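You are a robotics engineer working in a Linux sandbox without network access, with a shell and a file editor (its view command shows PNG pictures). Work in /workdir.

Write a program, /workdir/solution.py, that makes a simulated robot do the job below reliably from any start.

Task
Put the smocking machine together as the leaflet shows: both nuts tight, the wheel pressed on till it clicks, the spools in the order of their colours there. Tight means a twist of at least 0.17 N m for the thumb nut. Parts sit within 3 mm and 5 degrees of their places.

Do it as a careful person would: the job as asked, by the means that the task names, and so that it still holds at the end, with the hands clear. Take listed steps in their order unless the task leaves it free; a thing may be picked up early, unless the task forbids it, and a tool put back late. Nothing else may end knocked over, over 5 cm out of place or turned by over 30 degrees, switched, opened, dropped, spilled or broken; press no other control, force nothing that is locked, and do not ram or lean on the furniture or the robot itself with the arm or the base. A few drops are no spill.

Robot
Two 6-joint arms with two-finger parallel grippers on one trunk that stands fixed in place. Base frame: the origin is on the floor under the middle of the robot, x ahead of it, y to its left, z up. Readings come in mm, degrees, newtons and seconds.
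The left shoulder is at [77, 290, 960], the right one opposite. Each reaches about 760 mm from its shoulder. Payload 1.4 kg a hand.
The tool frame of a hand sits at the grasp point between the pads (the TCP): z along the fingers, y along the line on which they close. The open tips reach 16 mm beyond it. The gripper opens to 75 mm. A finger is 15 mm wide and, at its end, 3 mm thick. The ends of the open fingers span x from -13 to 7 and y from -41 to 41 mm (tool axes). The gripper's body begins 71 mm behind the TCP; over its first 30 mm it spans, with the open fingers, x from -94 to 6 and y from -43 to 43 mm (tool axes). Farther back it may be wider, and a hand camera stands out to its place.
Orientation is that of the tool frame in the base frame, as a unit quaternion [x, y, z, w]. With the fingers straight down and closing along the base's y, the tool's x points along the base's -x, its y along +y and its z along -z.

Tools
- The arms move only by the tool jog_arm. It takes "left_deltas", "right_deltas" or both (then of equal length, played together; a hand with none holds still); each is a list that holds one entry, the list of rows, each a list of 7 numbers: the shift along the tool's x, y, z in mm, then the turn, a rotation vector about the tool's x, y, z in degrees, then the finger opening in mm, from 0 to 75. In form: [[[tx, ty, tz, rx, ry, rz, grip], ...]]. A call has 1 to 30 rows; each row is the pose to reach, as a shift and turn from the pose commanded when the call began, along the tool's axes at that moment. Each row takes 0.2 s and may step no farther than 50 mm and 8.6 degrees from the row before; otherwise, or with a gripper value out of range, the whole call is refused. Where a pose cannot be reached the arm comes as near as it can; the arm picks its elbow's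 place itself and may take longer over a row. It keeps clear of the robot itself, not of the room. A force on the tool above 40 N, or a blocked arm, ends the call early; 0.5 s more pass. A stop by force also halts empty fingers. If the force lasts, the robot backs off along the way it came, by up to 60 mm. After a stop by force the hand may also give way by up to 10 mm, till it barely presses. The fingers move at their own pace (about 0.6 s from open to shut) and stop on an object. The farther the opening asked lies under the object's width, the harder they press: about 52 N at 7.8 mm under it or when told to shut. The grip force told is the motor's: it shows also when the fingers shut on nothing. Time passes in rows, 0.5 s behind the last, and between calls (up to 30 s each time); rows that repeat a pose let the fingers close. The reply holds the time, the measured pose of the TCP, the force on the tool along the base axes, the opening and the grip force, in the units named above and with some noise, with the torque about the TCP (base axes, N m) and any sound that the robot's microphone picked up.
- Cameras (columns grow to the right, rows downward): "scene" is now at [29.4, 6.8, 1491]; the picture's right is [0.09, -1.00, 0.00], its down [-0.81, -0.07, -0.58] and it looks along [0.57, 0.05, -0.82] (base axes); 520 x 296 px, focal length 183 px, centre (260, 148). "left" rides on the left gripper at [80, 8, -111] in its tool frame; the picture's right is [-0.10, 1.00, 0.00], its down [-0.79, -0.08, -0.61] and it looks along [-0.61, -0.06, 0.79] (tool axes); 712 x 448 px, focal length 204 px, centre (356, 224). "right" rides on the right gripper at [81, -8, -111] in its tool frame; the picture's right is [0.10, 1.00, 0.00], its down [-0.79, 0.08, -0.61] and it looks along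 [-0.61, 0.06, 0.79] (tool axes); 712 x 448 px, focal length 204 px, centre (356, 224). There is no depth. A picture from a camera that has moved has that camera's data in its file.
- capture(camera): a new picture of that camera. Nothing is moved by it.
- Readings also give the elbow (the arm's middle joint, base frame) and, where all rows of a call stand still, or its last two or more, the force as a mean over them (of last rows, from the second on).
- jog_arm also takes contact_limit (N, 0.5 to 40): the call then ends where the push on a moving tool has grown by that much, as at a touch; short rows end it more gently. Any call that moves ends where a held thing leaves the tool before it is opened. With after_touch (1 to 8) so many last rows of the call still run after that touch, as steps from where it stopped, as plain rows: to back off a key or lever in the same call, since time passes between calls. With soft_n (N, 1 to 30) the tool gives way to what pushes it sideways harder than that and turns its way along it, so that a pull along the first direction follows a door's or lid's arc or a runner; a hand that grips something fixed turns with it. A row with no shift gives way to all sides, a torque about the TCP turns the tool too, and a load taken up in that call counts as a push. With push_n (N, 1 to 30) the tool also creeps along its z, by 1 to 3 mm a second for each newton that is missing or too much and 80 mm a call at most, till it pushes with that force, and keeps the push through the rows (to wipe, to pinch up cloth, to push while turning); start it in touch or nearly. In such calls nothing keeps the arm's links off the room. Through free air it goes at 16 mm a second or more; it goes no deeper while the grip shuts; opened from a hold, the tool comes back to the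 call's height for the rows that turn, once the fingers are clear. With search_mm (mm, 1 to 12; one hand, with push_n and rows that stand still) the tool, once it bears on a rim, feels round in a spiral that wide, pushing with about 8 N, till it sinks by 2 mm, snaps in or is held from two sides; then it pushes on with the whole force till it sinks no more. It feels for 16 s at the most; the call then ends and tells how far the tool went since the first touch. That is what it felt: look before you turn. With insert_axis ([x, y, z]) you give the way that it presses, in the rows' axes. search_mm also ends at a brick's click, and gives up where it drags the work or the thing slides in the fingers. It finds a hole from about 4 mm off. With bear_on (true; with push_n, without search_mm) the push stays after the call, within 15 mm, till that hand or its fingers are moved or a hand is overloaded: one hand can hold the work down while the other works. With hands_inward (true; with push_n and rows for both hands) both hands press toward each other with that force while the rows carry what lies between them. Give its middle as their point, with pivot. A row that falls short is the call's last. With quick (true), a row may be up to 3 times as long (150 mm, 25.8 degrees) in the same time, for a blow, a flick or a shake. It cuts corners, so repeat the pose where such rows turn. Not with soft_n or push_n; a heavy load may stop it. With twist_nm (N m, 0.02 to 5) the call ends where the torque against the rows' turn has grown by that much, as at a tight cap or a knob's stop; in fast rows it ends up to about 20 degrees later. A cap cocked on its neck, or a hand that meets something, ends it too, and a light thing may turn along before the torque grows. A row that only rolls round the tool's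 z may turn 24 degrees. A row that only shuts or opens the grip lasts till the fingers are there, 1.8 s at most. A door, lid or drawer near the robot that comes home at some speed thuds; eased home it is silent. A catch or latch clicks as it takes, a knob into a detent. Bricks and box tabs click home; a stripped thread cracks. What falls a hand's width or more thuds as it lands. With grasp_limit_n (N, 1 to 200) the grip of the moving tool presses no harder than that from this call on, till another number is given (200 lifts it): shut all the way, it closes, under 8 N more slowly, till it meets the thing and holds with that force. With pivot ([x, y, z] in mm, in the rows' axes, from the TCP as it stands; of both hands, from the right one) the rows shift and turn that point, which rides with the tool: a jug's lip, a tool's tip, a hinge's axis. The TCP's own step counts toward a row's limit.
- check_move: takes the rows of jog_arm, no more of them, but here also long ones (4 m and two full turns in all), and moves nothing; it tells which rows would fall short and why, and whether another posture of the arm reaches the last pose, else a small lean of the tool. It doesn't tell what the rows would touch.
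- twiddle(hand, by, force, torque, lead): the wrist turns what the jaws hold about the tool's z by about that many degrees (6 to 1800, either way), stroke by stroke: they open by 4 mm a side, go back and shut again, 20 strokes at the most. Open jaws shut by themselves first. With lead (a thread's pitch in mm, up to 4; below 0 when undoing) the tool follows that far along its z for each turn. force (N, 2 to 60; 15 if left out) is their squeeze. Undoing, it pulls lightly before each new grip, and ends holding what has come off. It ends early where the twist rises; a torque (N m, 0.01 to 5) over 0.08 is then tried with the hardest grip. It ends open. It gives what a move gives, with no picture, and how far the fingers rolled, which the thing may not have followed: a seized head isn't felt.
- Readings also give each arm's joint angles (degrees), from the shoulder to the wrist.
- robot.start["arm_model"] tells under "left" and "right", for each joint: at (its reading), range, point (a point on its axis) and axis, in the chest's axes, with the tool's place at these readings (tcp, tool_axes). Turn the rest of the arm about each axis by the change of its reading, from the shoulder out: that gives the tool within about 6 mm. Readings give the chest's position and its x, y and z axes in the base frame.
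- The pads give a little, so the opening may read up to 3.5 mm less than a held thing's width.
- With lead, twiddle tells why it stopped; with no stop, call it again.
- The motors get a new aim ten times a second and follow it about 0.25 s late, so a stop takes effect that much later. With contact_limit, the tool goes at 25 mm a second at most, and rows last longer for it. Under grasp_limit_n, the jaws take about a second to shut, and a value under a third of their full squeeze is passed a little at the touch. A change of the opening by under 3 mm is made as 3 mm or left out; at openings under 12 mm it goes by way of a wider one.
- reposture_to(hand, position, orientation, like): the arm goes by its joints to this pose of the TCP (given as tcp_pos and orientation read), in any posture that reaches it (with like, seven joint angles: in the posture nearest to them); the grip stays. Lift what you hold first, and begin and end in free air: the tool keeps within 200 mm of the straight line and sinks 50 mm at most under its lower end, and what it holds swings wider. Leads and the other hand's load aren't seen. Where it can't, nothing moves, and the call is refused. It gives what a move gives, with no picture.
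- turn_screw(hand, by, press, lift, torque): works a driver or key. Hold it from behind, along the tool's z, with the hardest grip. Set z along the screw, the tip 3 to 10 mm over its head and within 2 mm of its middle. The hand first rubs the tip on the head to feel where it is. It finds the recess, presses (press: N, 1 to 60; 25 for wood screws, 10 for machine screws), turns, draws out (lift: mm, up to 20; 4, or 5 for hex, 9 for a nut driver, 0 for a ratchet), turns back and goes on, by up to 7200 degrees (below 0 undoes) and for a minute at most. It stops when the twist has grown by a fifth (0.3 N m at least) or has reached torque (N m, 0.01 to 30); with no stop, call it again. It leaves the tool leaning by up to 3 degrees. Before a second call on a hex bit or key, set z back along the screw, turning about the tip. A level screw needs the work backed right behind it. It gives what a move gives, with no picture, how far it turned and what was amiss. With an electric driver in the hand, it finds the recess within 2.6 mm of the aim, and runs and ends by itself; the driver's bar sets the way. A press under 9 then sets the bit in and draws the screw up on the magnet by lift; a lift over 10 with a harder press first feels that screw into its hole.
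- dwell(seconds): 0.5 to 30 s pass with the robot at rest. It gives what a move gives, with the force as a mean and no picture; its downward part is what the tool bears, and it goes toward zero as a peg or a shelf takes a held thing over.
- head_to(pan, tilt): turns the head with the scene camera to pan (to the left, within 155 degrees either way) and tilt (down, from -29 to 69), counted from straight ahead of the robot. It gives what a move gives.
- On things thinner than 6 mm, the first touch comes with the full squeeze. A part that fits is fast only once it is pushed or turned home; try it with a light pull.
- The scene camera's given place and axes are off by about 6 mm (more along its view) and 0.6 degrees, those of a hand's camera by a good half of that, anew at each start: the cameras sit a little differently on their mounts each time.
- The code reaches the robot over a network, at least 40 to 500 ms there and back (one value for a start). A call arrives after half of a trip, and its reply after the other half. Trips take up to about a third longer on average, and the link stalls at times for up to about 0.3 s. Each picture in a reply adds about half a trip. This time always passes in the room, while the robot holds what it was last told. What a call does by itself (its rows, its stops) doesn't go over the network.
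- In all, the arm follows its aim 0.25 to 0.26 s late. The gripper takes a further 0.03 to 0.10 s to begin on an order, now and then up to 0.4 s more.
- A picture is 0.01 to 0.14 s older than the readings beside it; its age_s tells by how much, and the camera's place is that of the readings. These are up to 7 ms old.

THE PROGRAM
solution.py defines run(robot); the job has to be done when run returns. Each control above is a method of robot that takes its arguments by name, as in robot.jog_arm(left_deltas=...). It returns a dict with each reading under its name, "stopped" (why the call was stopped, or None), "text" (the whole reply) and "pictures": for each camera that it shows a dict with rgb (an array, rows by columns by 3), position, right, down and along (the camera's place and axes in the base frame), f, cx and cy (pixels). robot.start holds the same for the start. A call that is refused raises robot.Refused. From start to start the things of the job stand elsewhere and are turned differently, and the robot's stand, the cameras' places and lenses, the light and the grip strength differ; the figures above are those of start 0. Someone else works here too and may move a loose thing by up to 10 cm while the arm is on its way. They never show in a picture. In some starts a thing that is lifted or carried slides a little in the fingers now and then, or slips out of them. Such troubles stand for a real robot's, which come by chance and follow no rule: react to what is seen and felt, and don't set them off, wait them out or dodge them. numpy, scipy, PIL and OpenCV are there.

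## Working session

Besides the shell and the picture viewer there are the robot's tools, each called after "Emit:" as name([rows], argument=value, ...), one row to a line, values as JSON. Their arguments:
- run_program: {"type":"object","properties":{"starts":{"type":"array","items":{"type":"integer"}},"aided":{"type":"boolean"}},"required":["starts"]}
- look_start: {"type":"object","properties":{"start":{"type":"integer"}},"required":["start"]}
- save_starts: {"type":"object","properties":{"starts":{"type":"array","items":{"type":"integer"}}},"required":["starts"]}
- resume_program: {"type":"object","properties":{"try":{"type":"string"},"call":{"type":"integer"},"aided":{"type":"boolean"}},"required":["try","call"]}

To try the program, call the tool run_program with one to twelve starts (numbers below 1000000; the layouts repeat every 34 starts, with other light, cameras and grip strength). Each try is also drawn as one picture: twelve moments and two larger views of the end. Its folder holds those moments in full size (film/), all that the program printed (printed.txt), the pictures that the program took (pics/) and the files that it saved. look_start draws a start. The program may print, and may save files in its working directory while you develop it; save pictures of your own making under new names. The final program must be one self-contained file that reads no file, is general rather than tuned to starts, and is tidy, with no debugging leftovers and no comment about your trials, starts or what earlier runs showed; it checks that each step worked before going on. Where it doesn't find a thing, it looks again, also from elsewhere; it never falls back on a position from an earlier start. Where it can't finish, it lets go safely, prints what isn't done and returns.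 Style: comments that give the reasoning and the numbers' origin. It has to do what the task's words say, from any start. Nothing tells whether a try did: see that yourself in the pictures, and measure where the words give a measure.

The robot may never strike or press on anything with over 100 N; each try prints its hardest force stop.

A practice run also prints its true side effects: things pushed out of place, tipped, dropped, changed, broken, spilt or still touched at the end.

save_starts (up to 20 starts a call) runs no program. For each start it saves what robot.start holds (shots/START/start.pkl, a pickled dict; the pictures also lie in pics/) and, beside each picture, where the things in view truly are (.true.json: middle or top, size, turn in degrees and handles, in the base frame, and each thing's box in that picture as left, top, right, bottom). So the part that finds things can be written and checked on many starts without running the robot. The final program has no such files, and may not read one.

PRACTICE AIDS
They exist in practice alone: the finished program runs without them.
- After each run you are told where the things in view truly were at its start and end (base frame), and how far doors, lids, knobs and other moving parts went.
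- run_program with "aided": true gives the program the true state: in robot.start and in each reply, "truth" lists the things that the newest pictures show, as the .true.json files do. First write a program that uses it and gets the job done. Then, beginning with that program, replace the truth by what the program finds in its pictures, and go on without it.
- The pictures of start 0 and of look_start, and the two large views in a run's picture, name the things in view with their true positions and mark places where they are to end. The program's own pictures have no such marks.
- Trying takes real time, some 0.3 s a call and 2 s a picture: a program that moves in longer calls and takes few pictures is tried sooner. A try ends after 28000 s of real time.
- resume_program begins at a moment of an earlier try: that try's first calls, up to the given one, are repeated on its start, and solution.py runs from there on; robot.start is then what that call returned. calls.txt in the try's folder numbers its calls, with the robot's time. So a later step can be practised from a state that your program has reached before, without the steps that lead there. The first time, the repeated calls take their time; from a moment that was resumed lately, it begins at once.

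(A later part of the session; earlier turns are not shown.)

```bash
cd /workdir && cat src/e_find.py src/h_leaflet.py
```

```text
from e_view import *
# ----------------------------------------------------------------------------
# Finding parts: patches that stand out from the surface under them, then the kind and pose that explain their edges
# ----------------------------------------------------------------------------

TABLE_TOP = np.array([[-228.0, -590.0], [300.0, 650.0]])  # where parts are looked for: the free part of the table


def paint(labels, view, corners, value):
    """Fills the outline of a convex body into a picture of labels."""
    local = apply(inv(view.T), corners)
    front, behind = local[local[:, 2] >= 5], local[local[:, 2] < 5]
    if len(front):  # what lies behind the camera is cut off
        cuts = [a + (b - a) * (a[2] - 5) / (a[2] - b[2]) for a in front for b in behind]
        local = np.vstack([front] + cuts)
        uv = view.centre + view.f * local[:, :2] / local[:, 2:]
        cv2.fillConvexPoly(labels, cv2.convexHull(np.round(uv).astype(np.int32)), value)


def surfaces(view, world):
    """For each pixel the number of the bare surface that it should show (1 table, 2 mat, ...), else 0."""
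    labels = np.zeros(view.size[::-1], np.uint8)
    paint(labels, view, box_corners((*TABLE_TOP[0] + 2, TABLE), (*TABLE_TOP[1], TABLE)), 1)
    floors = world.floors()
    for number, (solid, T) in enumerate(floors, 2):
        lo, hi = solid.corners.min(0), solid.corners.max(0)
        inset = 5.5 if number == 2 else 1.0  # the mat has a wooden rim
        paint(labels, view, apply(T, solid.corners), 0)
        paint(labels, view, apply(T, box_corners((*lo[:2] + inset, hi[2]), (*hi[:2] - inset, hi[2]))), number)
    for shape, T in world.bodies() + [(s, view.T @ T) for s, T in view.riders]:
        for solid in shape.solids:
            if not any(solid is floor for floor, _ in floors):
                paint(labels, view, apply(T, solid.corners), 0)
    kernel = np.ones((5, 5), np.uint8)
    return np.where(cv2.erode(labels, kernel) == cv2.dilate(labels, kernel), labels, 0)


def oddness(view, world):
    """For each pixel whether it differs from the surface round it: from -1 (no) to 1 (yes), 0 where there is no telling."""
    labels = surfaces(view, world)
    tone, odd = view.tone * np.float32([1, 2, 2]), np.zeros(labels.shape, np.float32)
    for number in np.unique(labels[labels > 0]):
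        mine = labels == number
        usual = np.median(tone[mine], axis=0)
        for limit in (0.3, 0.15):  # wood grain and soft shadows stay under 0.15
            weight = (mine * (0.01 + (np.linalg.norm(tone - usual, axis=2) < limit))).astype(np.float32)
            usual = cv2.blur(tone * weight[..., None], (61, 61)) / (cv2.blur(weight, (61, 61))[..., None] + 1e-6)
        odd[mine] = np.clip((np.linalg.norm(tone - usual, axis=2)[mine] - 0.18) / 0.1, -1, 1)
    return odd


def sharpness(view, points):
    """Pixels per mm at these points; 0 outside the picture."""
    uv, depth = view.project(points)
    return view.inside(uv, 6) * (depth > 20) * view.f / np.linalg.norm(points - view.T[:3, 3], axis=-1)


def patches(views, world):
    """Places where the views agree that something lies that is not known, the plainest first."""
    x, y = np.meshgrid(*[np.arange(lo, hi, 2.0) for lo, hi in TABLE_TOP.T], indexing="ij")
    grid = np.stack([x, y, x], -1)
    grid[..., 2] = world.level(grid) + 4
    bare = world.relief().height(grid, 0) < grid[..., 2]
    total, weights = 0, 0
    for view in views:
        view.odd = oddness(view, world)
        uv = view.project(grid)[0]
        weight = bare * sharpness(view, grid).clip(0, 1.5) ** 3
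        total = total + weight * sample(np.maximum(view.odd, 0), uv)
        weights = weights + weight * sample(np.abs(view.odd), uv)
    mean = cv2.GaussianBlur(total, (0, 0), 2.5) / (cv2.GaussianBlur(weights, (0, 0), 2.5) + 0.05)
    mean *= cv2.GaussianBlur(np.float32(bare), (0, 0), 2.5)
    patches.map = mean  # DEV
    peaks = (mean == cv2.dilate(mean, np.ones((5, 5)))) & (mean > 0.4)
    _, _, stats, middles = cv2.connectedComponentsWithStats(np.uint8(mean > 0.5))
    for column, row in middles[1:][stats[1:, cv2.CC_STAT_AREA] > 150]:  # a long part's peak may be far from its middle
        peaks[int(row), int(column)] = True
    return grid[peaks][distinct(mean[peaks], grid[peaks], 11, 30)] if peaks.any() else []


def best_views(views, point, others, count):
    """The views that show the surroundings of a point largest and least hidden."""
    near = point + box_corners((-9, -9, 0), (9, 9, 10))
    worth = np.array([(sharpness(v, near).clip(0, 1.3) * ~v.hidden(near, others)).mean() for v in views])
    return [views[k] for k in np.argsort(-worth)[:count] if worth[k] > max(0.3, 0.4 * worth.max())]


def close_up(view, spot, radius):
    """What lies round a spot, redrawn at one pixel a mm as if the camera looked straight at it."""
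    eye = view.T[:3, 3]
    R = swing(view.T[:3, 2], spot - eye) @ view.T[:3, :3]
    u, v = np.meshgrid(*[np.arange(-radius, radius) + 0.5] * 2)
    uv = view.project(spot + u[..., None] * R[:, 0] + v[..., None] * R[:, 1])[0]
    rgb = cv2.GaussianBlur(view.rgb, (0, 0), 0.35 * view.f / view.project(spot)[1])
    near = View(dict(rgb=sample(rgb, uv), position=eye, right=R[:, 0], down=R[:, 1], along=R[:, 2], f=norm(spot - eye), cx=radius, cy=radius))
    near.riders = [(shape, inv(near.T) @ view.T @ T) for shape, T in view.riders]
    near.odd = sample(view.odd, uv) * view.inside(uv)
    return near


def postures(kind, spot, world):
    """The ways in which a part may lie at a spot, as (pose, leaning). Next to a step it may lean on that, tipped
    over one of its own edges."""
    ways = circle(0 * Z, Z, 1.0, 24)[0]
    levels = world.level(spot + ways * 24)
    uphill, found = unit((levels - levels.mean()) @ ways), []
    for rest in kind.rests:
        period = 0 if kind.round and abs(rest[2, 2]) > 0.9 else 180 if len(kind.flips) > 1 else 360
        reach = np.linalg.norm((kind.corners @ rest.T)[:, :2], axis=1).max()
        for yaw in np.linspace(0, period, int(np.radians(period) * reach / 4.5) + 1, endpoint=False):
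            R = rot(Z, yaw)
            found += [(kind.resting(R @ rest, *spot[:2], level), False) for level in np.unique(levels)]
            for side, lean in itertools.product((R @ X, -R @ X, R @ Y, -R @ Y) if period else [uphill], (14, 30, 44)):
                if side @ uphill > 0.3:
                    found.append((kind.resting(rot(np.cross(side, Z), lean) @ R @ rest, *spot[:2], levels.min()), True))
    return found


def silhouette(view, shape, T):
    mask = np.zeros(view.size[::-1], np.uint8)
    for solid in shape.solids:
        paint(mask, view, apply(T, solid.corners), 1)
    return mask


def best_shift(views, kind, T, reach=16):
    """The score of the level shift of the pose T that agrees best with close-ups, and the shifted pose."""
    shifts = np.zeros(((reach + 1) ** 2, 3))
    shifts[:, :2], score = np.mgrid[-reach:reach + 1:2, -reach:reach + 1:2].reshape(2, -1).T, 0
    for view in views:
        points, tangents, weights = view.edges([(kind.shape, T)])
        uv, normal = view.normals(points, tangents)
        k = np.round(np.arctan2(normal[:, 1], normal[:, 0]) * DIRECTIONS / np.pi).astype(int) % DIRECTIONS
        moves = view.project(T[:3, 3] + shifts)[0] - view.project(T[:3, 3])[0]
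        at = np.round(uv + moves[:, None]).clip(0, view.size - 1).astype(int)
        score = score + (view.edge_maps(1.4)[k, at[..., 1], at[..., 0]] - 0.07) @ weights
        covered = cv2.matchTemplate(np.pad(view.odd, reach), np.float32(silhouette(view, kind.shape, T)), cv2.TM_CCORR)
        score = score + 0.02 * sample(covered, moves[None] + reach)[0]
    return score.max(), shifted(T, shifts[score.argmax()])


def resting_belief(leaning, doubt):
    """What is known of a part's pose before it is looked at: lying flat fixes its height and tilt."""
    return belief((doubt, doubt, 1.5 if leaning else 0.15), (6, 6, 2 * doubt) if leaning else (0.4, 0.4, 2 * doubt))


class Offer:
    """One explanation of a patch. Its score counts the pixels of edge that are found, less a third for each that
    should be, and a twentieth for each pixel of its area that stands out."""

    def __init__(self, views, kind, T, leaning, others):
        fit = fit_thing(views, kind.shape, T, T, resting_belief(leaning, 4), others, (3, 2, 1.3, 0.9))
        masks = [silhouette(view, kind.shape, fit.T) > 0 for view in views]
        covered = sum(view.odd[mask].sum() for view, mask in zip(views, masks))
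        self.kind, self.T, self.leaning, self.share = kind, fit.T, leaning, fit.share
        self.odd = covered / max(sum(mask.sum() for mask in masks), 1)
        self.score = (fit.found - fit.visible / 3 + covered / 20) / len(views) * (0.9 if leaning else 1)

    def rests(self, world, relief):
        """Whether a part can lie so: it touches what is under it, and is not inside anything but a thin peg."""
        cloud = apply(self.T, self.kind.cloud)
        above = cloud[:, 2] - relief.height(cloud, 0)
        if self.leaning:
            return (above < -2).mean() < 0.04 and (cloud[:, 2] - relief.height(cloud, 2))[cloud[:, 2] > cloud[:, 2].min() + 4].min() < 3
        return (above < -2).mean() < 0.08 and np.abs(world.level(self.T[:3, 3] + box_corners((-3, -3, 0), (3, 3, 0))) - cloud[:, 2].min()).min() < 1.5


def explain(views, world, spot, kinds):
    """What may lie at a spot, the best offer first."""
    others, relief = world.bodies(), world.relief()
    radius = int(max(np.linalg.norm(kind.corners, axis=1).max() for kind in kinds)) + 26
    views = [close_up(view, spot, radius) for view in best_views(views, spot, others, 4)]
    if not views:
        return []
    others = [(shape, T) for shape, T in others if any(norm(apply(T, s.middle) - spot) < s.radius + 120 for s in shape.solids)]
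    guesses = [(*best_shift(views[:3], kind, T), kind, leaning) for kind in kinds for T, leaning in postures(kind, spot, world)]
    guesses.sort(key=lambda guess: -guess[0])
    offers = [Offer(views, kind, T, leaning, others) for kind, leaning in itertools.product(kinds, (False, True))
              for score, T, *_ in [g for g in guesses if g[2] is kind and g[3] == leaning][:5] if score > max(0, 0.55 * guesses[0][0])]
    return sorted((offer for offer in offers if offer.rests(world, relief)), key=lambda offer: -offer.score)


def shade(view, points):
    """The logarithm of the red, green and blue at these points; the 8 keeps the grain of dark areas down."""
    return np.log(sample(view.rgb, view.project(points)[0][None])[0] + 8.0)


def thread_colour(views, world, spool):
    """The colour of a spool's thread. It is taken against the grey mat, since each camera has its own cast."""
    round_it = circle(0 * Z, Z, 1.0, 36)[0]
    normals = np.tile(round_it, (5, 1)) @ spool.T[:3, :3].T
    points = apply(spool.T, np.vstack([round_it * 11.2 + Z * z for z in (-8, -4, 0, 4, 8)]))
    colours = []
    for view in views:
        facing = (normals * unit(view.T[:3, 3] - points)).sum(1) * sharpness(view, points) > 0.25
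        seen = points[facing & ~view.hidden(points, world.bodies())]
        mat = view.rgb[surfaces(view, world) == 2] if len(seen) else []
        if len(mat) > 1000:
            colours.append(shade(view, seen) - np.log(np.median(mat, axis=0) + 8))
    return np.median(np.vstack(colours), axis=0) if colours else None


def check_loose(views, world):
    """Marks the loose parts as lost that the views should show well and don't. Returns them."""
    gone = []
    for thing in world.loose():
        others = world.bodies(but=thing)
        near = [view for view in best_views(views, thing.T[:3, 3], others, 3) if sharpness(view, thing.T[:3, 3]) > 0.6]
        if near:
            fit = fit_thing(near, thing.kind.shape, thing.T, thing.T, resting_belief(thing.leaning, 1.5), others, (2, 1.3, 0.9))
            if fit.visible > 70 and fit.share < 0.5: trace("  weak", thing.kind.name, thing.T[:3, 3], "%.2f %d" % (fit.share, fit.visible))  # DEV
            if fit.visible > 70 and fit.share < 0.3:
                gone.append(thing)
    for thing in gone:
        thing.lost = True
    return gone


def check_holders(views, world):
    """Looks for lost parts in the board's rack, cradle and stand."""
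    for kind, T in HOLDERS:
        thing = next((t for t in world.lost() if t.kind is kind), None)
        if thing and all(norm(t.T[:3, 3] - T[:3, 3]) > 15 for t in world.loose()):
            others = world.bodies()
            starts = [T @ pose(Z * slid) for slid in ((0, -6, 6, -12, 12) if kind in (DRIVE_ROLLER, TOP_ROLLER) else (0,))]
            near = best_views(views, T[:3, 3], others, 4)
            fit = best_fit([fit_thing(near, kind.shape, start, start, belief((1, 1.5, 0.3), 0.5), others) for start in starts])
            trace("holder", kind.name, "%.2f %d" % (fit.share, fit.found), gap(fit.T, T))  # DEV
            if fit.share > 0.5 and fit.found > 100:
                thing.T, thing.lost, thing.leaning = fit.T, False, False


def place_lost(views, world):
    """Gives the lost parts their places, as far as the views show them. A part that is found hides its own patch
    and edges from the search for the next."""
    def accept(offer):
        mine = [t for t in world.lost() if t.kind is offer.kind]
        if mine and offer.rests(world, world.relief()):
            thing, others = min(mine, key=lambda t: 0 if t.T is None else norm(t.T[:3, 3] - offer.T[:3, 3])), world.bodies()
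            thing.T = fit_thing(best_views(views, offer.T[:3, 3], others, 4), thing.kind.shape, offer.T, offer.T,
                                resting_belief(offer.leaning, 1.5), others, (1.5, 1, 0.8)).T
            thing.lost, thing.leaning = False, offer.leaning
            found.append(thing)
            trace("found", thing.kind.name, thing.T[:3, 3], thing.T[2, :3], offer.leaning, "%d %.2f %.2f" % (offer.score, offer.share, offer.odd))  # DEV

    def taken(spot):
        return any(np.linalg.norm((apply(t.T, t.kind.cloud) - spot)[:, :2], axis=1).min() < 5 for t in found)

    check_holders(views, world)
    found = []
    for least_score in (70, 45):  # a part's outline scores 55 or more, shadows and the board's corners under 45
        doubtful = []
        for spot in patches(views, world) if world.lost() else []:
            kinds = [kind for kind in PARTS if any(t.kind is kind for t in world.lost())]
            for offer in explain(views, world, spot, kinds)[:1] if kinds and not taken(spot) else []:
                if offer.score > 70 and offer.share > 0.6 and offer.odd > 0.5:
                    accept(offer)
                elif offer.score > least_score and offer.share > 0.5 and offer.odd > -0.1:
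                    doubtful.append(offer)
        for offer in sorted(doubtful, key=lambda offer: -offer.score):
            accept(offer)
    for thing in found:
        if thing.kind is SPOOL:
            thing.colour = thread_colour(views, world, thing)
from g_arm import *
# ----------------------------------------------------------------------------
# The leaflet
# ----------------------------------------------------------------------------

LEAFLET = leaflet_shape()
DRAWN_THREADS = np.linspace((-63.7, 43.3), (-8.1, 25.5), 5)  # the spools in its drawing of the finished machine


def find_leaflet(view):
    """The leaflet's pose from a picture that shows all of it somewhere behind the board, or None."""
    poses = np.array([pose((x, y, TABLE), rot(Z, yaw)) for yaw in range(-36, 37, 3) for x in range(140, 380, 5) for y in range(-350, 300, 5)])
    points, tangents = LEAFLET.rows[::6, :3], LEAFLET.rows[::6, 3:6]
    scores = np.concatenate([view.match(apply(T, points), tangents @ T[:, :3, :3].swapaxes(1, 2), LEAFLET.rows[::6, 6], 1.5)
                             for T in np.array_split(poses, 50)])
    fits = [fit_thing([view], LEAFLET, poses[k], poses[k], belief((10, 10, 2), (0.5, 0.5, 3)), spreads=(2, 1.4, 1, 0.8))
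            for k in distinct(scores, poses[:, :3, 3], 12, 4)]
    fit = max(fits, key=lambda f: f.found)
    trace("leaflet", fit.T[:3, 3], rotvec(fit.T), "%.2f" % fit.share)  # DEV
    return fit.T if fit.share > 0.5 else None


def drawn_colours(view, T):
    """The threads' colours in the drawing on the leaflet at T, from the left and against its paper, or None if the
    view does not show them."""
    fit = fit_thing([view], LEAFLET, T, T, belief(2, 0.5), spreads=(2, 1.4, 1, 0.8))
    spread = np.mgrid[-2:2.1:0.5, -2:2.1:0.5].reshape(2, -1).T
    dabs = [apply(fit.T, on_leaflet(places)) for places in [spread * 3 + (-70, 70)] + list(spread + DRAWN_THREADS[:, None])]
    trace("drawing", "%.2f" % fit.share, gap(fit.T, T), sharpness(view, np.vstack(dabs)).min(), view.hidden(np.vstack(dabs), []).any())  # DEV
    if fit.share < 0.45 or sharpness(view, np.vstack(dabs)).min() < 0.45 or view.hidden(np.vstack(dabs), []).any():
        return None
    paper, *threads = [np.median(shade(view, points), axis=0) for points in dabs]
    return np.array(threads) - paper


def match_colours(drawn, seen):
    """For each drawn colour the number of the seen one that it is. Print and thread differ in shade, so each set
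    is first centred and scaled by itself, in brightness (which counts least) and two colour differences."""
    def standard(colours):
        x = np.array(colours) @ [[0.3, 1, 0.5], [0.5, -1, 0.5], [0.2, 0, -1]]
        x = np.tanh((x - np.median(x, axis=0)) / [0.6, 0.25, 0.25])
        return (x - x.mean(0)) / x.std(0) * [0.3, 1, 1]

    drawn, seen = standard(drawn), standard(seen)
    trace("colours", np.sort([((drawn - seen[list(o)]) ** 2).sum() for o in itertools.permutations(range(5))])[:3])  # DEV
    return min(itertools.permutations(range(len(seen))), key=lambda order: ((drawn - seen[list(order)]) ** 2).sum())
```

```bash
cd /workdir && cat src/g_arm.py
```

```text
from f_hand import *
# ----------------------------------------------------------------------------
# An arm that learns its own errors from its camera and allows for its joints' softness and friction
# ----------------------------------------------------------------------------

# Measured on the arm, joint by joint. A link trails its motor's reading by the backlash (degrees, with a scatter) and by
# a share FLEX of the motor's own lag. In all, friction holds it some degrees behind its command, and a load bends it
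# away at so many N m for each degree.
BACKLASH = np.array([0.07, 0.0, 0.0, 0.02, 0.07, 0.04])
BACKLASH_SCATTER = np.array([0.07, 0.04, 0.05, 0.1, 0.1, 0.1])
FLEX = np.array([0.28, 0.28, 0.2, 0.04, 0.04, 0.04])
FRICTION = np.array([0.08, 0.28, 0.13, 0.5, 0.45, 0.48])
STIFFNESS = np.array([5.0, 5.0, 5.4, 0.68, 0.18, 0.175])
# How far off the readings may be before any picture: the joints' zeros (degrees), the shoulder's place against the
# board and the fingers' against the wrist (mm and degrees each). They cover the "some millimetres and 2 to 6 degrees"
# of the robot's description and the error of the scene camera that finds the board.
DOUBT = np.r_[0.5, 1.2, 0.8, 3.5, 1.5, 3.5, 18, 14, 7, 0.5, 1.2, 1.0, 1, 1, 1.5, 0.3, 0.3, 0.3, BACKLASH_SCATTER]
# What is allowed for when a picture does not fit: the board may have been pushed, or the posture is a new one.
JOLT = np.r_[np.full(6, 0.4), 5, 5, 2, 0, 0, 0.5, np.zeros(12)]
VIEW_HEIGHT = 872.0  # with the TCP at this height the fingertips pass 20 mm over the tallest part, found or not
ZEROS, STAND, FINGERS, SLACK = (slice(k, k + 6) for k in range(0, 24, 6))


class Trouble(Exception):
    """A step did not go as it should; the caller looks again and tries anew."""


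def jog(aims, **options):
    """One call that commands joint angles row by row, given for one arm or both. Falling short is Trouble."""
    robot = next(iter(aims)).robot
    try:
        reply = robot.jog_arm(**{arm.name + "_deltas": arm.rows(rows) for arm, rows in aims.items()}, **options)
    except robot.Refused as refusal:
        raise Trouble("a move was refused: %s" % refusal) from None
    for why in [arm.moved(reply, rows[-1]) for arm, rows in aims.items()]:
        if why:
            raise Trouble(why)


class Arm:
    def __init__(self, robot, name):
        self.robot, self.name, self.side = robot, name, 1 if name == "left" else -1
        self.site, self.world = np.eye(4), None
        self.error, self.covariance = np.zeros(24), np.diag(DOUBT ** 2)
        self.read(robot.start)
        self.q, self.play = self.motors.copy(), np.zeros(6)  # the links' angles, and the backlash that is taken up
        self.aim, self.opening = self.q.copy(), FULL_OPENING  # what is commanded
        self.mount = inv(forward(self.side, self.q)) @ View(robot.start["pictures"][name]).told
        self.thing = self.gripped = self.grasp = None  # what is held; its pose in the tool frame, as gripped and as seen last
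        self.hold, self.held_width = None, 0.0  # the number of that grasp, and the opening that it gave
        self.load = 0.0  # N of its weight that the arm bears
        self.heard = ""  # the sounds during its calls
        self.free_moves = 0

    def read(self, reply):
        """Joint readings come in tenths of a degree, which is 0.8 mm at the tool; the tool's reading sharpens them."""
        q = np.delete(np.array(reply[self.name + "_joint angles"], float), 2)
        told = pose(reply[self.name + "_tcp_pos"], Rotation.from_quat(reply[self.name + "_orientation"]).as_matrix())
        J, W = jacobian(self.side, q), belief(0.1, 0.07)
        self.motors = q + np.linalg.solve(J.T @ W @ J + np.eye(6) / 0.04 ** 2, J.T @ W @ gap(told, forward(self.side, q)))
        self.width = reply[self.name + "_gripper_width"]
        self.force = np.array(reply.get(self.name + "_mean force", reply[self.name + "_force"]), float)
        self.moment = np.array(reply[self.name + "_moment"], float)

    # Where the hand truly is

    def frames(self, error):
        at = pose(shoulder(self.side))
        return nudge(self.site @ at, error[STAND]) @ inv(at), nudge(np.eye(4), error[FINGERS])

    def tool(self, q=None, error=None):
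        """The tool's true pose in the board's frame at the joint angles q."""
        q, error = self.q if q is None else q, self.error if error is None else error
        stand, fingers = self.frames(error)
        return stand @ forward(self.side, q + error[ZEROS] + error[SLACK]) @ fingers

    def joints(self, T):
        """The joint angles at which the tool truly is at T (one pose or many)."""
        stand, fingers = self.frames(self.error)
        q = backward(self.side, inv(stand) @ T @ inv(fingers))
        return q - self.error[ZEROS] - self.error[SLACK]

    def camera_slopes(self, error):
        camera = self.tool(error=error) @ self.mount
        return camera, np.array([gap(self.tool(error=error + 0.01 * e) @ self.mount, camera) / 0.01 for e in np.eye(24)]).T

    def picture(self):
        view = View(self.robot.capture(camera=self.name)["pictures"][self.name])
        view.riders = [(hand_screen(self.width), inv(self.mount))]
        return view

    def look(self):
        """Takes a picture, locates its camera by the board, then the machine's base, which lies loose, and then the
        camera again by both. From that it learns its errors (an iterated Kalman filter)."""
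        view, world = self.picture(), self.world
        prior, J = self.camera_slopes(self.error)
        unmodelled, others = belief(0.15, 0.04), [t.body for t in world.loose()]
        if self.thing:
            others.append((self.thing.kind.shape, self.tool() @ self.grasp))
        tries = []
        for covariance in (self.covariance, self.covariance + np.diag(JOLT ** 2)):
            information = np.linalg.inv(J @ covariance @ J.T + np.linalg.inv(unmodelled))
            tries.append((locate_camera(view, [world.board], prior, information, others + world.machine()), information, covariance))
            if tries[0][0].share > 0.72:
                break
        fit, information, covariance = tries[-1] if tries[-1][0].share > 1.1 * tries[0][0].share else tries[0]
        view.T, view.located = fit.T, fit.share > 0.5 and fit.found > 150
        note = "%.2f %d" % (fit.share, fit.found)  # DEV
        view.base_seen = view.located and follow_base(view, world, others)
        if view.base_seen:
            fit = fit_camera([(view, [world.board] + world.machine())], fit.T, prior, information, others, (1.5, 1, 0.8))
        if view.located:
            H = fit.information - information
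            H -= H @ np.linalg.solve(H + unmodelled, H)
            error, known = self.error, np.linalg.inv(covariance)
            for _ in range(2):
                camera, J = self.camera_slopes(error)
                error = error + np.linalg.solve(known + J.T @ H @ J, J.T @ H @ gap(fit.T, camera) + known @ (self.error - error))
            self.error, self.covariance = error, np.linalg.inv(known + J.T @ H @ J)
        view.T = fit.T if view.located else prior
        trace("look", self.name, note, "%.2f %d" % (fit.share, fit.found), gap(fit.T, prior))  # DEV
        return view

    def find_mount(self):
        """The camera may sit several millimetres off its given place, most along its view. The fingers' outlines at
        three openings tell where it is. False if they are not clear."""
        sights = []
        for opening in (FULL_OPENING, 50.0, 25.0):
            self.set_fingers(opening)
            view = self.picture()
            view.riders = []
            sights.append((view, [(finger_outlines(self.width), np.eye(4))]))
        information = belief((2.5, 2.5, 6), 0.35, self.mount)
        starts = [self.mount @ pose(shift) for shift in itertools.product((-3, 3), (0,), (-9, 0, 9))]
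        fit = max((fit_camera(sights, T, self.mount, information, spreads=(6, 4, 2.5, 1.5, 1, 0.8)) for T in starts), key=lambda f: f.found)
        trace("mount", self.name, "%.2f" % fit.share, gap(fit.T, self.mount))  # DEV
        self.set_fingers(FULL_OPENING)
        if fit.share > 0.6:
            self.mount = fit.T
        return fit.share > 0.6

    # Moving

    def slopes(self, q, at=0 * Z):
        """The Jacobian in the board's axes for the point `at` of the tool frame."""
        return np.kron(np.eye(2), self.site[:3, :3]) @ jacobian(self.side, q, forward(self.side, q)[:3, :3] @ at)

    def give(self, q, force, torque=0 * Z, at=0 * Z):
        """How far the command must lie beyond the joints q for the tool to exert this force (N) and torque (N m)."""
        return self.slopes(q, at).T @ np.r_[np.degrees(force) / 1000, torque] / STIFFNESS

    def neutral(self, q):
        """The command under which the joints would rest at q if they had no friction."""
        return q + self.give(q, Z * self.load)

    def rows(self, aims):
        back = inv(forward(self.side, self.aim))
        steps = [back @ forward(self.side, aim) for aim in aims]
        return [[np.r_[T[:3, 3], rotvec(T), self.opening].tolist() for T in steps]]

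    def moved(self, reply, aim):
        """Takes note of a call that commanded `aim` last. Returns why it fell short, if it did."""
        before = self.motors
        self.read(reply)
        self.heard += " " + str(reply.get("heard") or "")
        why = reply["stopped"] or next((str(v) for k, v in reply.items() if k.startswith(self.name + " hand out of reach")), None)
        self.aim = np.array(self.motors if why else aim)  # after a stop the robot commands the pose that it has got to
        self.free_moves *= not why
        self.play = np.clip(self.play + self.motors - before, -BACKLASH, BACKLASH)
        self.q = self.motors - self.play - FLEX * (self.aim - self.motors)
        # What the pictures told of the backlash's scatter fades as the joints move.
        kept = np.r_[np.ones(18), 0.9 * np.exp(-np.abs(self.motors - before) / 0.5)]
        self.error = self.error * kept
        self.covariance = self.covariance * np.outer(kept, kept) + np.diag((1 - kept ** 2) * DOUBT ** 2)
        return why

    def send(self, aims, opening=None, **options):
        self.opening = self.opening if opening is None else float(opening)
        jog({self: aims}, **options)

    def commands(self, path):
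        """Commands that make the joints follow the path: each leads its joint by its friction. Also returns how
        far each joint goes on its last way."""
        held, aims, run = self.q.copy(), [], np.zeros(6)
        for q in path:
            moving = (np.abs(q - held) > 0.15 * FRICTION) | ((q - held) * run > 0)
            step = np.where(moving, q - held, 0)
            run = np.where(step * run < 0, step, run + step)
            held = held + step
            aims.append(self.neutral(held) + FRICTION * np.sign(run))
        return aims, run

    def follow(self, path, pace=40.0, opening=None):
        """Goes along a path of joint angles, easing in and out, at `pace` mm a row at most. Returns how far each
        joint went on its last way."""
        path = np.vstack([self.q, path])
        poses = [forward(self.side, q) for q in path]
        steps = np.array([gap(b, a) for a, b in zip(poses, poses[1:])])
        length = np.maximum(np.linalg.norm(steps[:, :3], axis=1), np.linalg.norm(steps[:, 3:], axis=1) * 40 / 6) / pace
        length = np.r_[0, np.cumsum(length + 1e-6)]
        ends = np.linspace(0, length[-1], int(length[-1] / 17) + 2)
        for start, end in zip(ends, ends[1:]):
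            count = int(1.5 * (end - start)) + 3
            t = np.arange(1, count + 1) / count
            along = start + (end - start) * t * t * (3 - 2 * t)
            aims, run = self.commands(np.array([np.interp(along, length, joint) for joint in path.T]).T)
            self.send(aims + aims[-1:], opening)
        return run

    def line(self, T):
        """Joint angles along the straight way from here to the pose T."""
        start = self.tool()
        step = gap(T, start)
        count = int(max(norm(step[:3]) / 4, norm(step[3:]) / 2)) + 1
        path = self.joints(np.array([nudge(start, step * k / count) for k in range(1, count + 1)]))
        if spare(path).min() < min(0, spare(self.q)) - 3:
            raise Trouble("the %s arm does not reach there" % self.name)
        return path

    def slide(self, T, pace=8.0, opening=None):
        self.follow(self.line(T), pace, opening)

    def nearly(self, T, at, slack=0.4):
        """Joint angles that bring the tool's point `at` exactly where the pose T has it. The wrist's joints stick
        and then jump by some 0.4 degrees, so they stay as they are if they are that near; the others make up for it."""
        q = self.joints(T)
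        q[3:] = np.where(np.abs(q - self.q) < slack, self.q, q)[3:]
        for _ in range(2):
            q[:3] += np.linalg.solve(self.slopes(q, at)[:3, :3], apply(T, at) - apply(self.tool(q), at))
        return q

    def steer(self, T, at=TIP_MIDDLE):
        self.follow([self.nearly(T, at)], 4.0)

    def settle(self, T, tolerance, at=TIP_MIDDLE):
        """Each move scatters anew by a millimetre or two, so this steers until the point `at` is near enough to its
        place in the pose T, getting less strict as it goes on. What two misses have in common is no scatter: either
        the command is not what it is thought to be, or the hand meets something."""
        before, allowed = 0 * Z, 0 * Z
        for tries in range(9):
            miss = apply(self.tool(), at) - apply(T, at)
            trace("  miss", miss)  # DEV
            if norm(miss) < tolerance * (1 + tries / 6):
                return
            if miss @ before > 5 and norm(allowed) < 10:
                allowed = allowed + (miss + before) / 3
                self.aim[:3] += np.linalg.solve(self.slopes(self.q, at)[:3, :3], (miss + before) / 3)
            before = miss
            self.steer(T, at)
        if norm(apply(self.tool(), at) - apply(T, at)) > tolerance + 3:
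            self.free_moves = 0
            raise Trouble("the %s hand does not get to its place" % self.name)

    def set_fingers(self, opening, **options):
        self.send([self.aim] * 3, opening, **options)

    def ease(self):
        """Rows that take the command back to where the joints are, so that the tool presses on nothing."""
        aim = self.neutral(self.q)
        return list(np.linspace(self.aim, aim, 2 + int(np.abs(aim - self.aim).max() / 3))[1:]) + [aim]

    # Travelling

    def raised(self, q, height):
        """Joint angles on the way straight up from q, as far as the joints allow."""
        poses = np.array([shifted(self.tool(q), Z * h) for h in np.linspace(0, height, int(height / 8) + 2)])
        path = self.joints(poses)
        path[:, 1] -= 0.5 * np.maximum(JOINT_RANGE[2, 0] - path[:, 2], 0)  # a bent elbow lowers the hand
        path = path.clip(*JOINT_RANGE.T)
        path[0] = q
        return path

    def room(self, relief, path, opening, wider):
        """The least spare height of the hand, and of what it holds, along a path."""
        poses = np.array([self.tool(q) for q in path])
        room = HAND_CLOUD.clearance(relief, poses, opening, wider=wider).min()
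        if self.thing:
            room = min(room, relief.clearance(apply(poses @ self.grasp, self.thing.kind.cloud), wider).min())
        return room

    def travel(self, goal, opening=None):
        """Goes up, across and down to the joint angles `goal`, no higher than it takes to pass well over all
        things: a part that slips out then does not fall far."""
        relief, widest = self.world.relief(), max(self.opening, opening or 0) if not self.thing else self.width
        low, high = (self.tool(q)[2, 3] for q in (self.q, goal))
        for level in max(min(low, high), VIEW_HEIGHT if self.world.lost() else 0) + np.arange(0, 300, 12):
            up, down = self.raised(self.q, max(level - low, 0)), self.raised(goal, max(level - high, 0))[::-1]
            across = np.linspace(up[-1], down[0], int(np.abs(down[0] - up[-1]).max() / 1.2) + 2)
            if self.room(relief, across, widest, 12) > 10:
                break
        else:
            raise Trouble("the %s arm finds no free way" % self.name)
        run = self.follow(np.vstack([up, across, down]), 24.0 if self.thing else 40.0, opening)
        self.learn_command(run)

    def learn_command(self, run):
        """Rows count from the commanded pose, which no reading tells. But a joint that has run on in free air trails
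        its command by just its friction, so the mean of what is left over is the error of self.aim."""
        more = self.aim - self.neutral(self.q) - FRICTION * np.sign(run)
        self.free_moves += 1
        self.aim = self.aim - np.where(np.abs(run) > 2 * FRICTION + 0.5, more.clip(-2, 2), 0) / min(self.free_moves + 0.5, 16)

    def park(self):
        """Goes high up in front of its own shoulder, out of the other arm's way and of the scene camera's view."""
        goal = backward(self.side, pointing((330, 400 * self.side, 950), 0, 0))
        if not self.world:
            self.learn_command(self.follow(np.linspace(self.q, goal, 10)))
        elif np.abs(self.q - goal).max() > 8:
            self.travel(goal)
```

```bash
cd /workdir && cat src/i_plan.py src/j_carry.py
```

```text
from h_leaflet import *
# ----------------------------------------------------------------------------
# Choosing the arm and the grasp, and the stops on the way where one grasp does not serve both ends
# ----------------------------------------------------------------------------

# From the wrist's pitch joint to the fingertips. A push along this line does not bend the soft wrist.
STIFF_LINE = unit([44, 0, 256])
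HOVER = 12.0  # mm over a part from which it is looked at
LEEWAY = 1.5  # mm of the hand's margins that are given up as a last resort
PICK_ROOM, RELEASE_ROOM = 8.0, 5.0  # mm by which the fingers open past a part's width, at the least


class Station:
    """A pose in which a part is taken or left, and what each way of holding it there costs (inf: can't be done).
    way: the line along which it comes and goes; care: how much a stiff push along that line matters;
    askew: degrees by which the fingers turn the part round the upright as they shut."""

    def __init__(self, kind, T, way=Z * 30, room=PICK_ROOM, care=1.0, leeway=LEEWAY, askew=0):
        self.kind, self.T, self.way, self.room, self.care, self.leeway = kind, T, way, room, care, leeway
        self.tools = (T @ kind.alike)[:, None] @ kind.grasps  # by likeness of the part and by grasp
        if askew:
            tips = apply(self.tools, [TIP_MIDDLE])[..., 0, :]
            self.tools = pose(R=rot(Z, askew)) @ self.tools
            self.tools[..., :3, 3] += tips - apply(self.tools, [TIP_MIDDLE])[..., 0, :]
        self.costs, self.checked = None, False

    def rate(self, arms, relief):
        self.costs = np.full((len(arms), *self.tools.shape[:2]), np.inf)
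        like, grasp = np.nonzero((self.tools[..., 2, 2] < -0.35) & (np.abs(self.tools[..., 2, 1]) < 0.55))
        tools = self.tools[like, grasp]
        clear = self.clearance(relief, tools, grasp, rough=True) >= -self.leeway
        like, grasp, tools = like[clear], grasp[clear], tools[clear]
        off_line = np.degrees(np.arccos(np.clip(-(tools[:, :3, :3] @ STIFF_LINE) @ unit(self.way), -1, 1)))
        cost = self.kind.costs[grasp] / 2 + self.care * (off_line / 40) ** 2 + 12 * tools[:, 2, 1] ** 2
        over = tools.copy()
        over[:, 2, 3] += self.rise(tools) + HOVER
        for costs, arm in zip(self.costs, arms):
            q = arm.joints(np.array([tools, shifted(tools, self.way), over]))
            left = spare(q).min(0)
            # The straighter the elbow, the more the hand scatters toward and away from the shoulder.
            strain = (np.maximum(22 - left, 0) / 12) ** 2 + self.care * (np.maximum(70 - q[0, :, 2], 0) / 40) ** 2
            costs[like, grasp] = np.where(left > 2, cost + strain, np.inf)
        return self

    def rise(self, tools):
        """How far the fingertips have to rise to be level with the part's top."""
        return apply(self.T, self.kind.corners)[:, 2].max() - apply(tools, [TIP_MIDDLE])[..., 0, 2]

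    def clearance(self, relief, tools, grasp, **options):
        """The fingers sweep from the part's width out to the opening that lets it in."""
        clearance = np.zeros(len(tools))
        for width in np.unique(self.kind.widths[grasp]):
            for some in np.array_split(np.flatnonzero(self.kind.widths[grasp] == width), len(tools) // 200 + 1):
                clearance[some] = np.min([HAND_CLOUD.clearance(relief, tools[some], width + more, **options)
                                          for more in (0, self.room)], axis=0)
        return clearance

    def check(self, relief):
        """Strikes out what the rough check let through, and marks down what passes narrowly."""
        like, grasp = np.nonzero(np.isfinite(self.costs).any(0))
        tools = self.tools[like, grasp]
        roomy = self.clearance(relief, tools, grasp, wider=3) >= 0
        like, grasp, tools = like[~roomy], grasp[~roomy], tools[~roomy]
        clearance = self.clearance(relief, tools, grasp)
        self.costs[:, like, grasp] += np.select([clearance >= 0, clearance >= -self.leeway], [0.7, 14 - 4 * clearance], np.inf)
        self.checked = True
        return self


class Move:
    """One carry: the arm, the grasp's number, the part's pose (of its likenesses) at both ends, and the tool's pose
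    in the part's frame and the fingers' least room before they shut."""

    def __init__(self, arms, start, end):
        total = start.costs.min(1) + end.costs.min(1)
        k, self.grasp = np.unravel_index(total.argmin(), total.shape)
        self.arm, self.cost, self.end = arms[k], total.min(), end
        first, last = (s.costs[k, :, self.grasp].argmin() for s in (start, end))
        self.taken, self.left = start.T @ start.kind.alike[first], end.T @ end.kind.alike[last]
        self.approach, self.room = inv(self.taken) @ start.tools[first, self.grasp], start.room


def pick_station(thing, arms, relief):
    """The station at which a loose part is taken. Where no hand can come square to it, one may come askew and wider
    open; a light part follows the shutting fingers."""
    station = Station(thing.kind, thing.T).rate(arms, relief).check(relief)
    if station.costs.min() < 14 or thing.kind.weight > 0.5:
        return station
    others = [Station(thing.kind, thing.T, room=2 * PICK_ROOM, askew=angle).rate(arms, relief).check(relief) for angle in (-28, 28)]
    return min([station] + others, key=lambda s: s.costs.min() + 10 * (s is not station))


def free_spots(radius, relief, arms, count):
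    """Places on the mat with room all round a part of that radius: the best few for each arm, and for both."""
    x, y = np.meshgrid(np.arange(-170, 110, 10.0), np.arange(-380, 381, 10.0))
    spots = np.c_[x.ravel(), y.ravel(), np.full(x.size, MAT)]
    inside = ((spots[:, :2] > BOARD[0] + radius + 12) & (spots[:, :2] < BOARD[1] - radius - 12)).all(1)
    crowding = sum(relief.height(spots, radius + room) > MAT + 1 for room in (8, 16, 25, 40, 60))
    spots, crowding = spots[inside & (crowding < 5)], crowding[inside & (crowding < 5)]
    # An arm has the widest choice of postures some 380 mm from its shoulder.
    reach = [np.abs(np.linalg.norm((spots - apply(arm.site, shoulder(arm.side)))[:, :2], axis=1) - 380) for arm in arms]
    return spots[sorted({k for r in reach + [np.max(reach, axis=0)] if len(r) for k in distinct(-r - 30 * crowding, spots, 60, count)})]


def stops(kind, relief, arms, count):
    """Stations at which a part may be put down on the way. It may be let go leaning a little, and drops flat."""
    for rest in kind.rests:
        footprint = (kind.corners @ rest.T)[:, :2]
        middle = (footprint.min(0) + footprint.max(0)) / 2
        turns = 1 if kind.round and abs(rest[2, 2]) > 0.9 else 12 if len(kind.flips) > 1 else 24
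        for spot, k in itertools.product(free_spots(int(np.linalg.norm(footprint - middle, axis=1).max()), relief, arms, count), range(turns)):
            R = rot(Z, 15 * k)
            yield Station(kind, kind.resting(R @ rest, *spot - R @ np.r_[middle, 0]), care=1.5, leeway=0).rate(arms, relief)


def next_move(thing, goal, arms, relief):
    """The first carry of the cheapest series, of three at most, that brings the part to the goal station."""
    start = pick_station(thing, arms, relief)
    goal.rate(arms, relief).check(relief)
    direct, extra = Move(arms, start, goal), 9.0  # what one more carry costs
    if direct.cost < extra + 3:
        return direct
    between = list(stops(thing.kind, relief, arms, 1))
    while between:
        first, last = (s.costs.min(1).ravel() for s in (start, goal))
        costs = np.array([s.costs.min(1).ravel() for s in between])
        to, onward = (costs + first).min(1) + extra, (costs + last).min(1)
        second = (costs + onward[:, None]).min(0) + extra
        totals = np.array([to + onward, to + (costs + second).min(1)])
        hops, k = np.unravel_index(totals.argmin(), totals.shape)
        if totals.min() >= direct.cost:
            break
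        series = [k, (costs + costs[k] + onward[:, None]).min(1).argmin()][:hops + 1]
        if all(between[n].checked for n in series):
            move = Move(arms, start, between[k])
            move.cost = totals.min()
            return move
        for n in series:
            if not between[n].checked:
                between[n].check(relief)
    if not np.isfinite(direct.cost):
        raise Trouble("no grasp brings the %s to its place" % thing.kind.name)
    return direct


def move_aside(start, arms, relief):
    """The cheapest carry from the start station to any free spot, if it can be the usual way up."""
    for count in (1, 5):
        moves = [Move(arms, start, stop) for stop in stops(start.kind, relief, arms, count)]
        for move in sorted(moves, key=lambda m: m.cost - 4 * start.kind.upright(m.end.T))[:20]:
            move = Move(arms, start, move.end.check(relief))
            if np.isfinite(move.cost):
                return move
    raise Trouble("there is no way to put the %s aside" % start.kind.name)
from i_plan import *
# ----------------------------------------------------------------------------
# Taking, holding and leaving a part
# ----------------------------------------------------------------------------


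def sight(arm, thing, doubt=3.0):
    """Looks at a part that lies still, and corrects its place. Returns the view."""
    view, others = arm.look(), arm.world.bodies(but=thing)
    spreads = (5, 3.5, 2.5, 1.5, 1, 0.8) if doubt > 1.5 else (2, 1.4, 1, 0.8)
    fit = fit_thing([view], thing.kind.shape, thing.T, thing.T, resting_belief(thing.leaning or thing.fitted, doubt), others, spreads)
    trace("sight", thing.kind.name, "%.2f %d" % (fit.share, fit.found), gap(fit.T, thing.T), arm.robot.true(thing.kind, fit.T))  # DEV
    arm.robot.show(view, [(thing.kind.shape, fit.T)], others)  # DEV
    if not view.located or fit.share < 0.45:
        thing.lost = not thing.fitted
        raise Trouble("the %s is not where it was" % thing.kind.name)
    thing.T = fit.T
    return view


def between_pads(grasp, planned):
    """The pose in the tool frame that shut pads give to a part at `grasp`: they centre it and turn it flat to
    them. `planned` is the tool's pose in the part's frame, which tells the faces that they meet."""
    middle = apply(grasp @ planned, TIP_MIDDLE)
    grasp = turned(grasp, middle, swing(grasp[:3, :3] @ planned[:3, 1], Y))
    return shifted(grasp, -Y * middle[1])


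def slack(tool, T, level, upright, turn):
    """The information matrix of the pose T of a part between the pads: at the fingertips it may have shifted by
    `level` and `upright` mm and turned by `turn` degrees, but only in the pads' plane."""
    lever = np.eye(6)
    lever[:3, 3:] = np.radians(np.cross(apply(tool, TIP_MIDDLE - 3 * Z) - T[:3, 3], np.eye(3)))
    return lever.T @ (belief((level, level, upright), turn) + belief((1e3, 0.15, 1e3), (0.2, 1e3, 0.2), tool)) @ lever


def past(tool, thing, more):
    """The tool drawn up, square to the line on which the fingers close, until their tips are `more` over the part."""
    above = apply(thing.T, thing.kind.corners)[:, 2].max() - apply(tool, TIP_MIDDLE)[2]
    return shifted(tool, unit(Z - tool[:3, 1] * tool[2, 1]) * (above + more))


def take(arm, thing, move):
    """Goes to the part, looks at it from just above, grips it, and notes how it lies in the hand."""
    kind, world, relief = thing.kind, arm.world, arm.world.relief(but=thing)
    planned, width = move.approach, kind.widths[move.grasp]
    thing.T = move.taken
    opening = next((width + room for room in (20, 16, 12) if move.room < room <= FULL_OPENING - width
                    and HAND_CLOUD.clearance(relief, thing.T @ planned, width + room + 3) >= 0), width + move.room)
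    arm.travel(arm.joints(past(thing.T @ planned, thing, HOVER)).clip(*JOINT_RANGE.T), opening)
    view = sight(arm, thing)
    if norm(thing.T[:3, 3] - move.taken[:3, 3]) > 5 or check_loose([view], world):
        raise Trouble("things have moved about the %s" % kind.name)
    arm.slide(past(thing.T @ planned, thing, 4))
    arm.settle(past(thing.T @ planned, thing, 4), 2.8)
    sight(arm, thing, 1.0)
    arm.slide(thing.T @ planned, 5.0)
    arm.settle(thing.T @ planned, 1.0)
    # While the part stands on its support, that fixes its distance from the camera better than its size does.
    tool = sight(arm, thing, 1.0).T @ inv(arm.mount)
    arm.set_fingers(0.0, grasp_limit_n=200)
    trace("  width", arm.width, width, arm.force)  # DEV
    if not -4.5 < arm.width - width < 1.5:  # the pads give by up to 3.5 mm
        arm.set_fingers(opening)
        thing.lost = not thing.fitted
        raise Trouble("the fingers did not get hold of the %s" % kind.name)
    arm.thing, arm.hold, arm.held_width, arm.load, thing.held = thing, move.grasp, arm.width, kind.weight, True
    arm.gripped = arm.grasp = between_pads(inv(tool) @ thing.T, kind.grasps[move.grasp])


def lift(arm):
    """Draws the held part straight up until it is clear of what it stood in."""
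    cloud = apply(arm.tool() @ arm.grasp, arm.thing.kind.cloud)
    arm.slide(shifted(arm.tool(), Z * (6 - min(arm.world.relief().clearance(cloud, 3), 0))), 4.0)


def check_hold(arm, free=True):
    """Looks at the held part, and returns its pose as seen and the view. In free air it may have slid down or turned
    between the pads. One view tells little of distance, so that is believed only if it fits clearly better."""
    kind, view = arm.thing.kind, arm.look()
    tool, others = view.T @ inv(arm.mount), arm.world.bodies()
    prior = tool @ arm.gripped
    fit = fit_thing([view], kind.shape, prior, prior, slack(tool, prior, 0.3, 0.4, 0.4), others, (1.5, 1, 0.8))
    note = "%.2f %d" % (fit.share, fit.found); arm.robot.held(arm, view, free)  # DEV
    if free and fit.share < 0.75:
        starts = [shifted(turned(prior, apply(tool, TIP_MIDDLE), rot(tool[:3, 1], turn)), Z * rise)
                  for rise, turn in itertools.product((0, -3.5, -7), (0, -10, 10))]
        fits = [fit_thing([view], kind.shape, T, prior, slack(tool, prior, 0.8, 4, 8), others) for T in starts]
        slid = max(fits, key=lambda f: f.share)
        note += " alt %.2f %d %s" % (slid.share, slid.found, gap(slid.T, prior).round(1))  # DEV
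        if slid.share > max(fit.share + 0.12, 0.55) and slid.found > fit.found + 15:
            fit, arm.gripped = slid, inv(tool) @ slid.T
            note += " SLID"  # DEV
    trace("  hold", note, gap(fit.T, prior).round(1), arm.width, arm.force, arm.robot.true(kind, fit.T))  # DEV
    arm.robot.show(view, [(kind.shape, fit.T)] + arm.world.machine(), [], fit.T)  # DEV
    if free and fit.share < 0.25 or abs(arm.width - arm.held_width) > 3:
        raise Trouble("the %s does not sit in the fingers as it should" % kind.name)
    arm.grasp = inv(tool) @ fit.T
    return fit.T, view


def push(arm, T, foot, force, radius=0.0, way=-Z):
    """Brings the held part to the pose T and bears on along `way` with `force`. Meanwhile the hand circles by `radius`
    and turns a little to and fro, so that the part's point `foot` finds its way."""
    tool = T @ inv(arm.grasp)
    at = apply(arm.grasp, foot)
    goal = arm.nearly(tool, at)
    count = 2 + int(norm(gap(tool, arm.tool())[:3]) / 4)
    aims = arm.commands(np.linspace(arm.q, goal, count + 1)[1:])[0]
    press = arm.give(goal, way * force, at=at)
    aims.append(aims[-1] + press / 2)
    slopes, centre = arm.slopes(goal, at), arm.neutral(goal) + press
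    for k in range(1, 14) if radius else []:
        step = radius * np.r_[rot(way, 60 * k) @ np.roll(way, 1), way * np.sin(k * np.pi / 2) / 4]
        aims.append(centre + np.linalg.solve(slopes, step * min(k / 4, 1, (14 - k) / 4)))
    arm.send(aims + [centre] * 2)


def release(arm):
    """Lets go of the held part while still bearing on it, and draws the fingers up past it."""
    thing, tool, relief = arm.thing, arm.tool(), arm.world.relief()
    opening = next((arm.width + room for room in (16, 12, 9) if arm.width + room <= FULL_OPENING
                    and HAND_CLOUD.clearance(relief, tool, arm.width + room + 2) >= 0), arm.width + RELEASE_ROOM + 1)
    if not thing.fitted:
        thing.T = tool @ arm.grasp
    thing.held, thing.leaning, arm.thing, arm.load = False, False, None, 0.0
    arm.set_fingers(min(opening, FULL_OPENING))
    arm.slide(past(tool, thing, 10), 5.0)


def put_down(arm, T):
    """Sets the held part on the mat at the pose T, and sees where it has come to rest."""
    thing = arm.thing
    arm.travel(arm.joints(shifted(T, Z * 10) @ inv(arm.grasp)).clip(*JOINT_RANGE.T))
    try:
        check_hold(arm)
    except Trouble:
        if arm.width < 3:  # if it is only held askew, it has to be put down all the more
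            raise
    push(arm, T, 0 * Z, 2.0)
    release(arm)
    thing.T = thing.kind.resting(T[:3, :3], *thing.T[:2, 3], MAT)
    sight(arm, thing)
```

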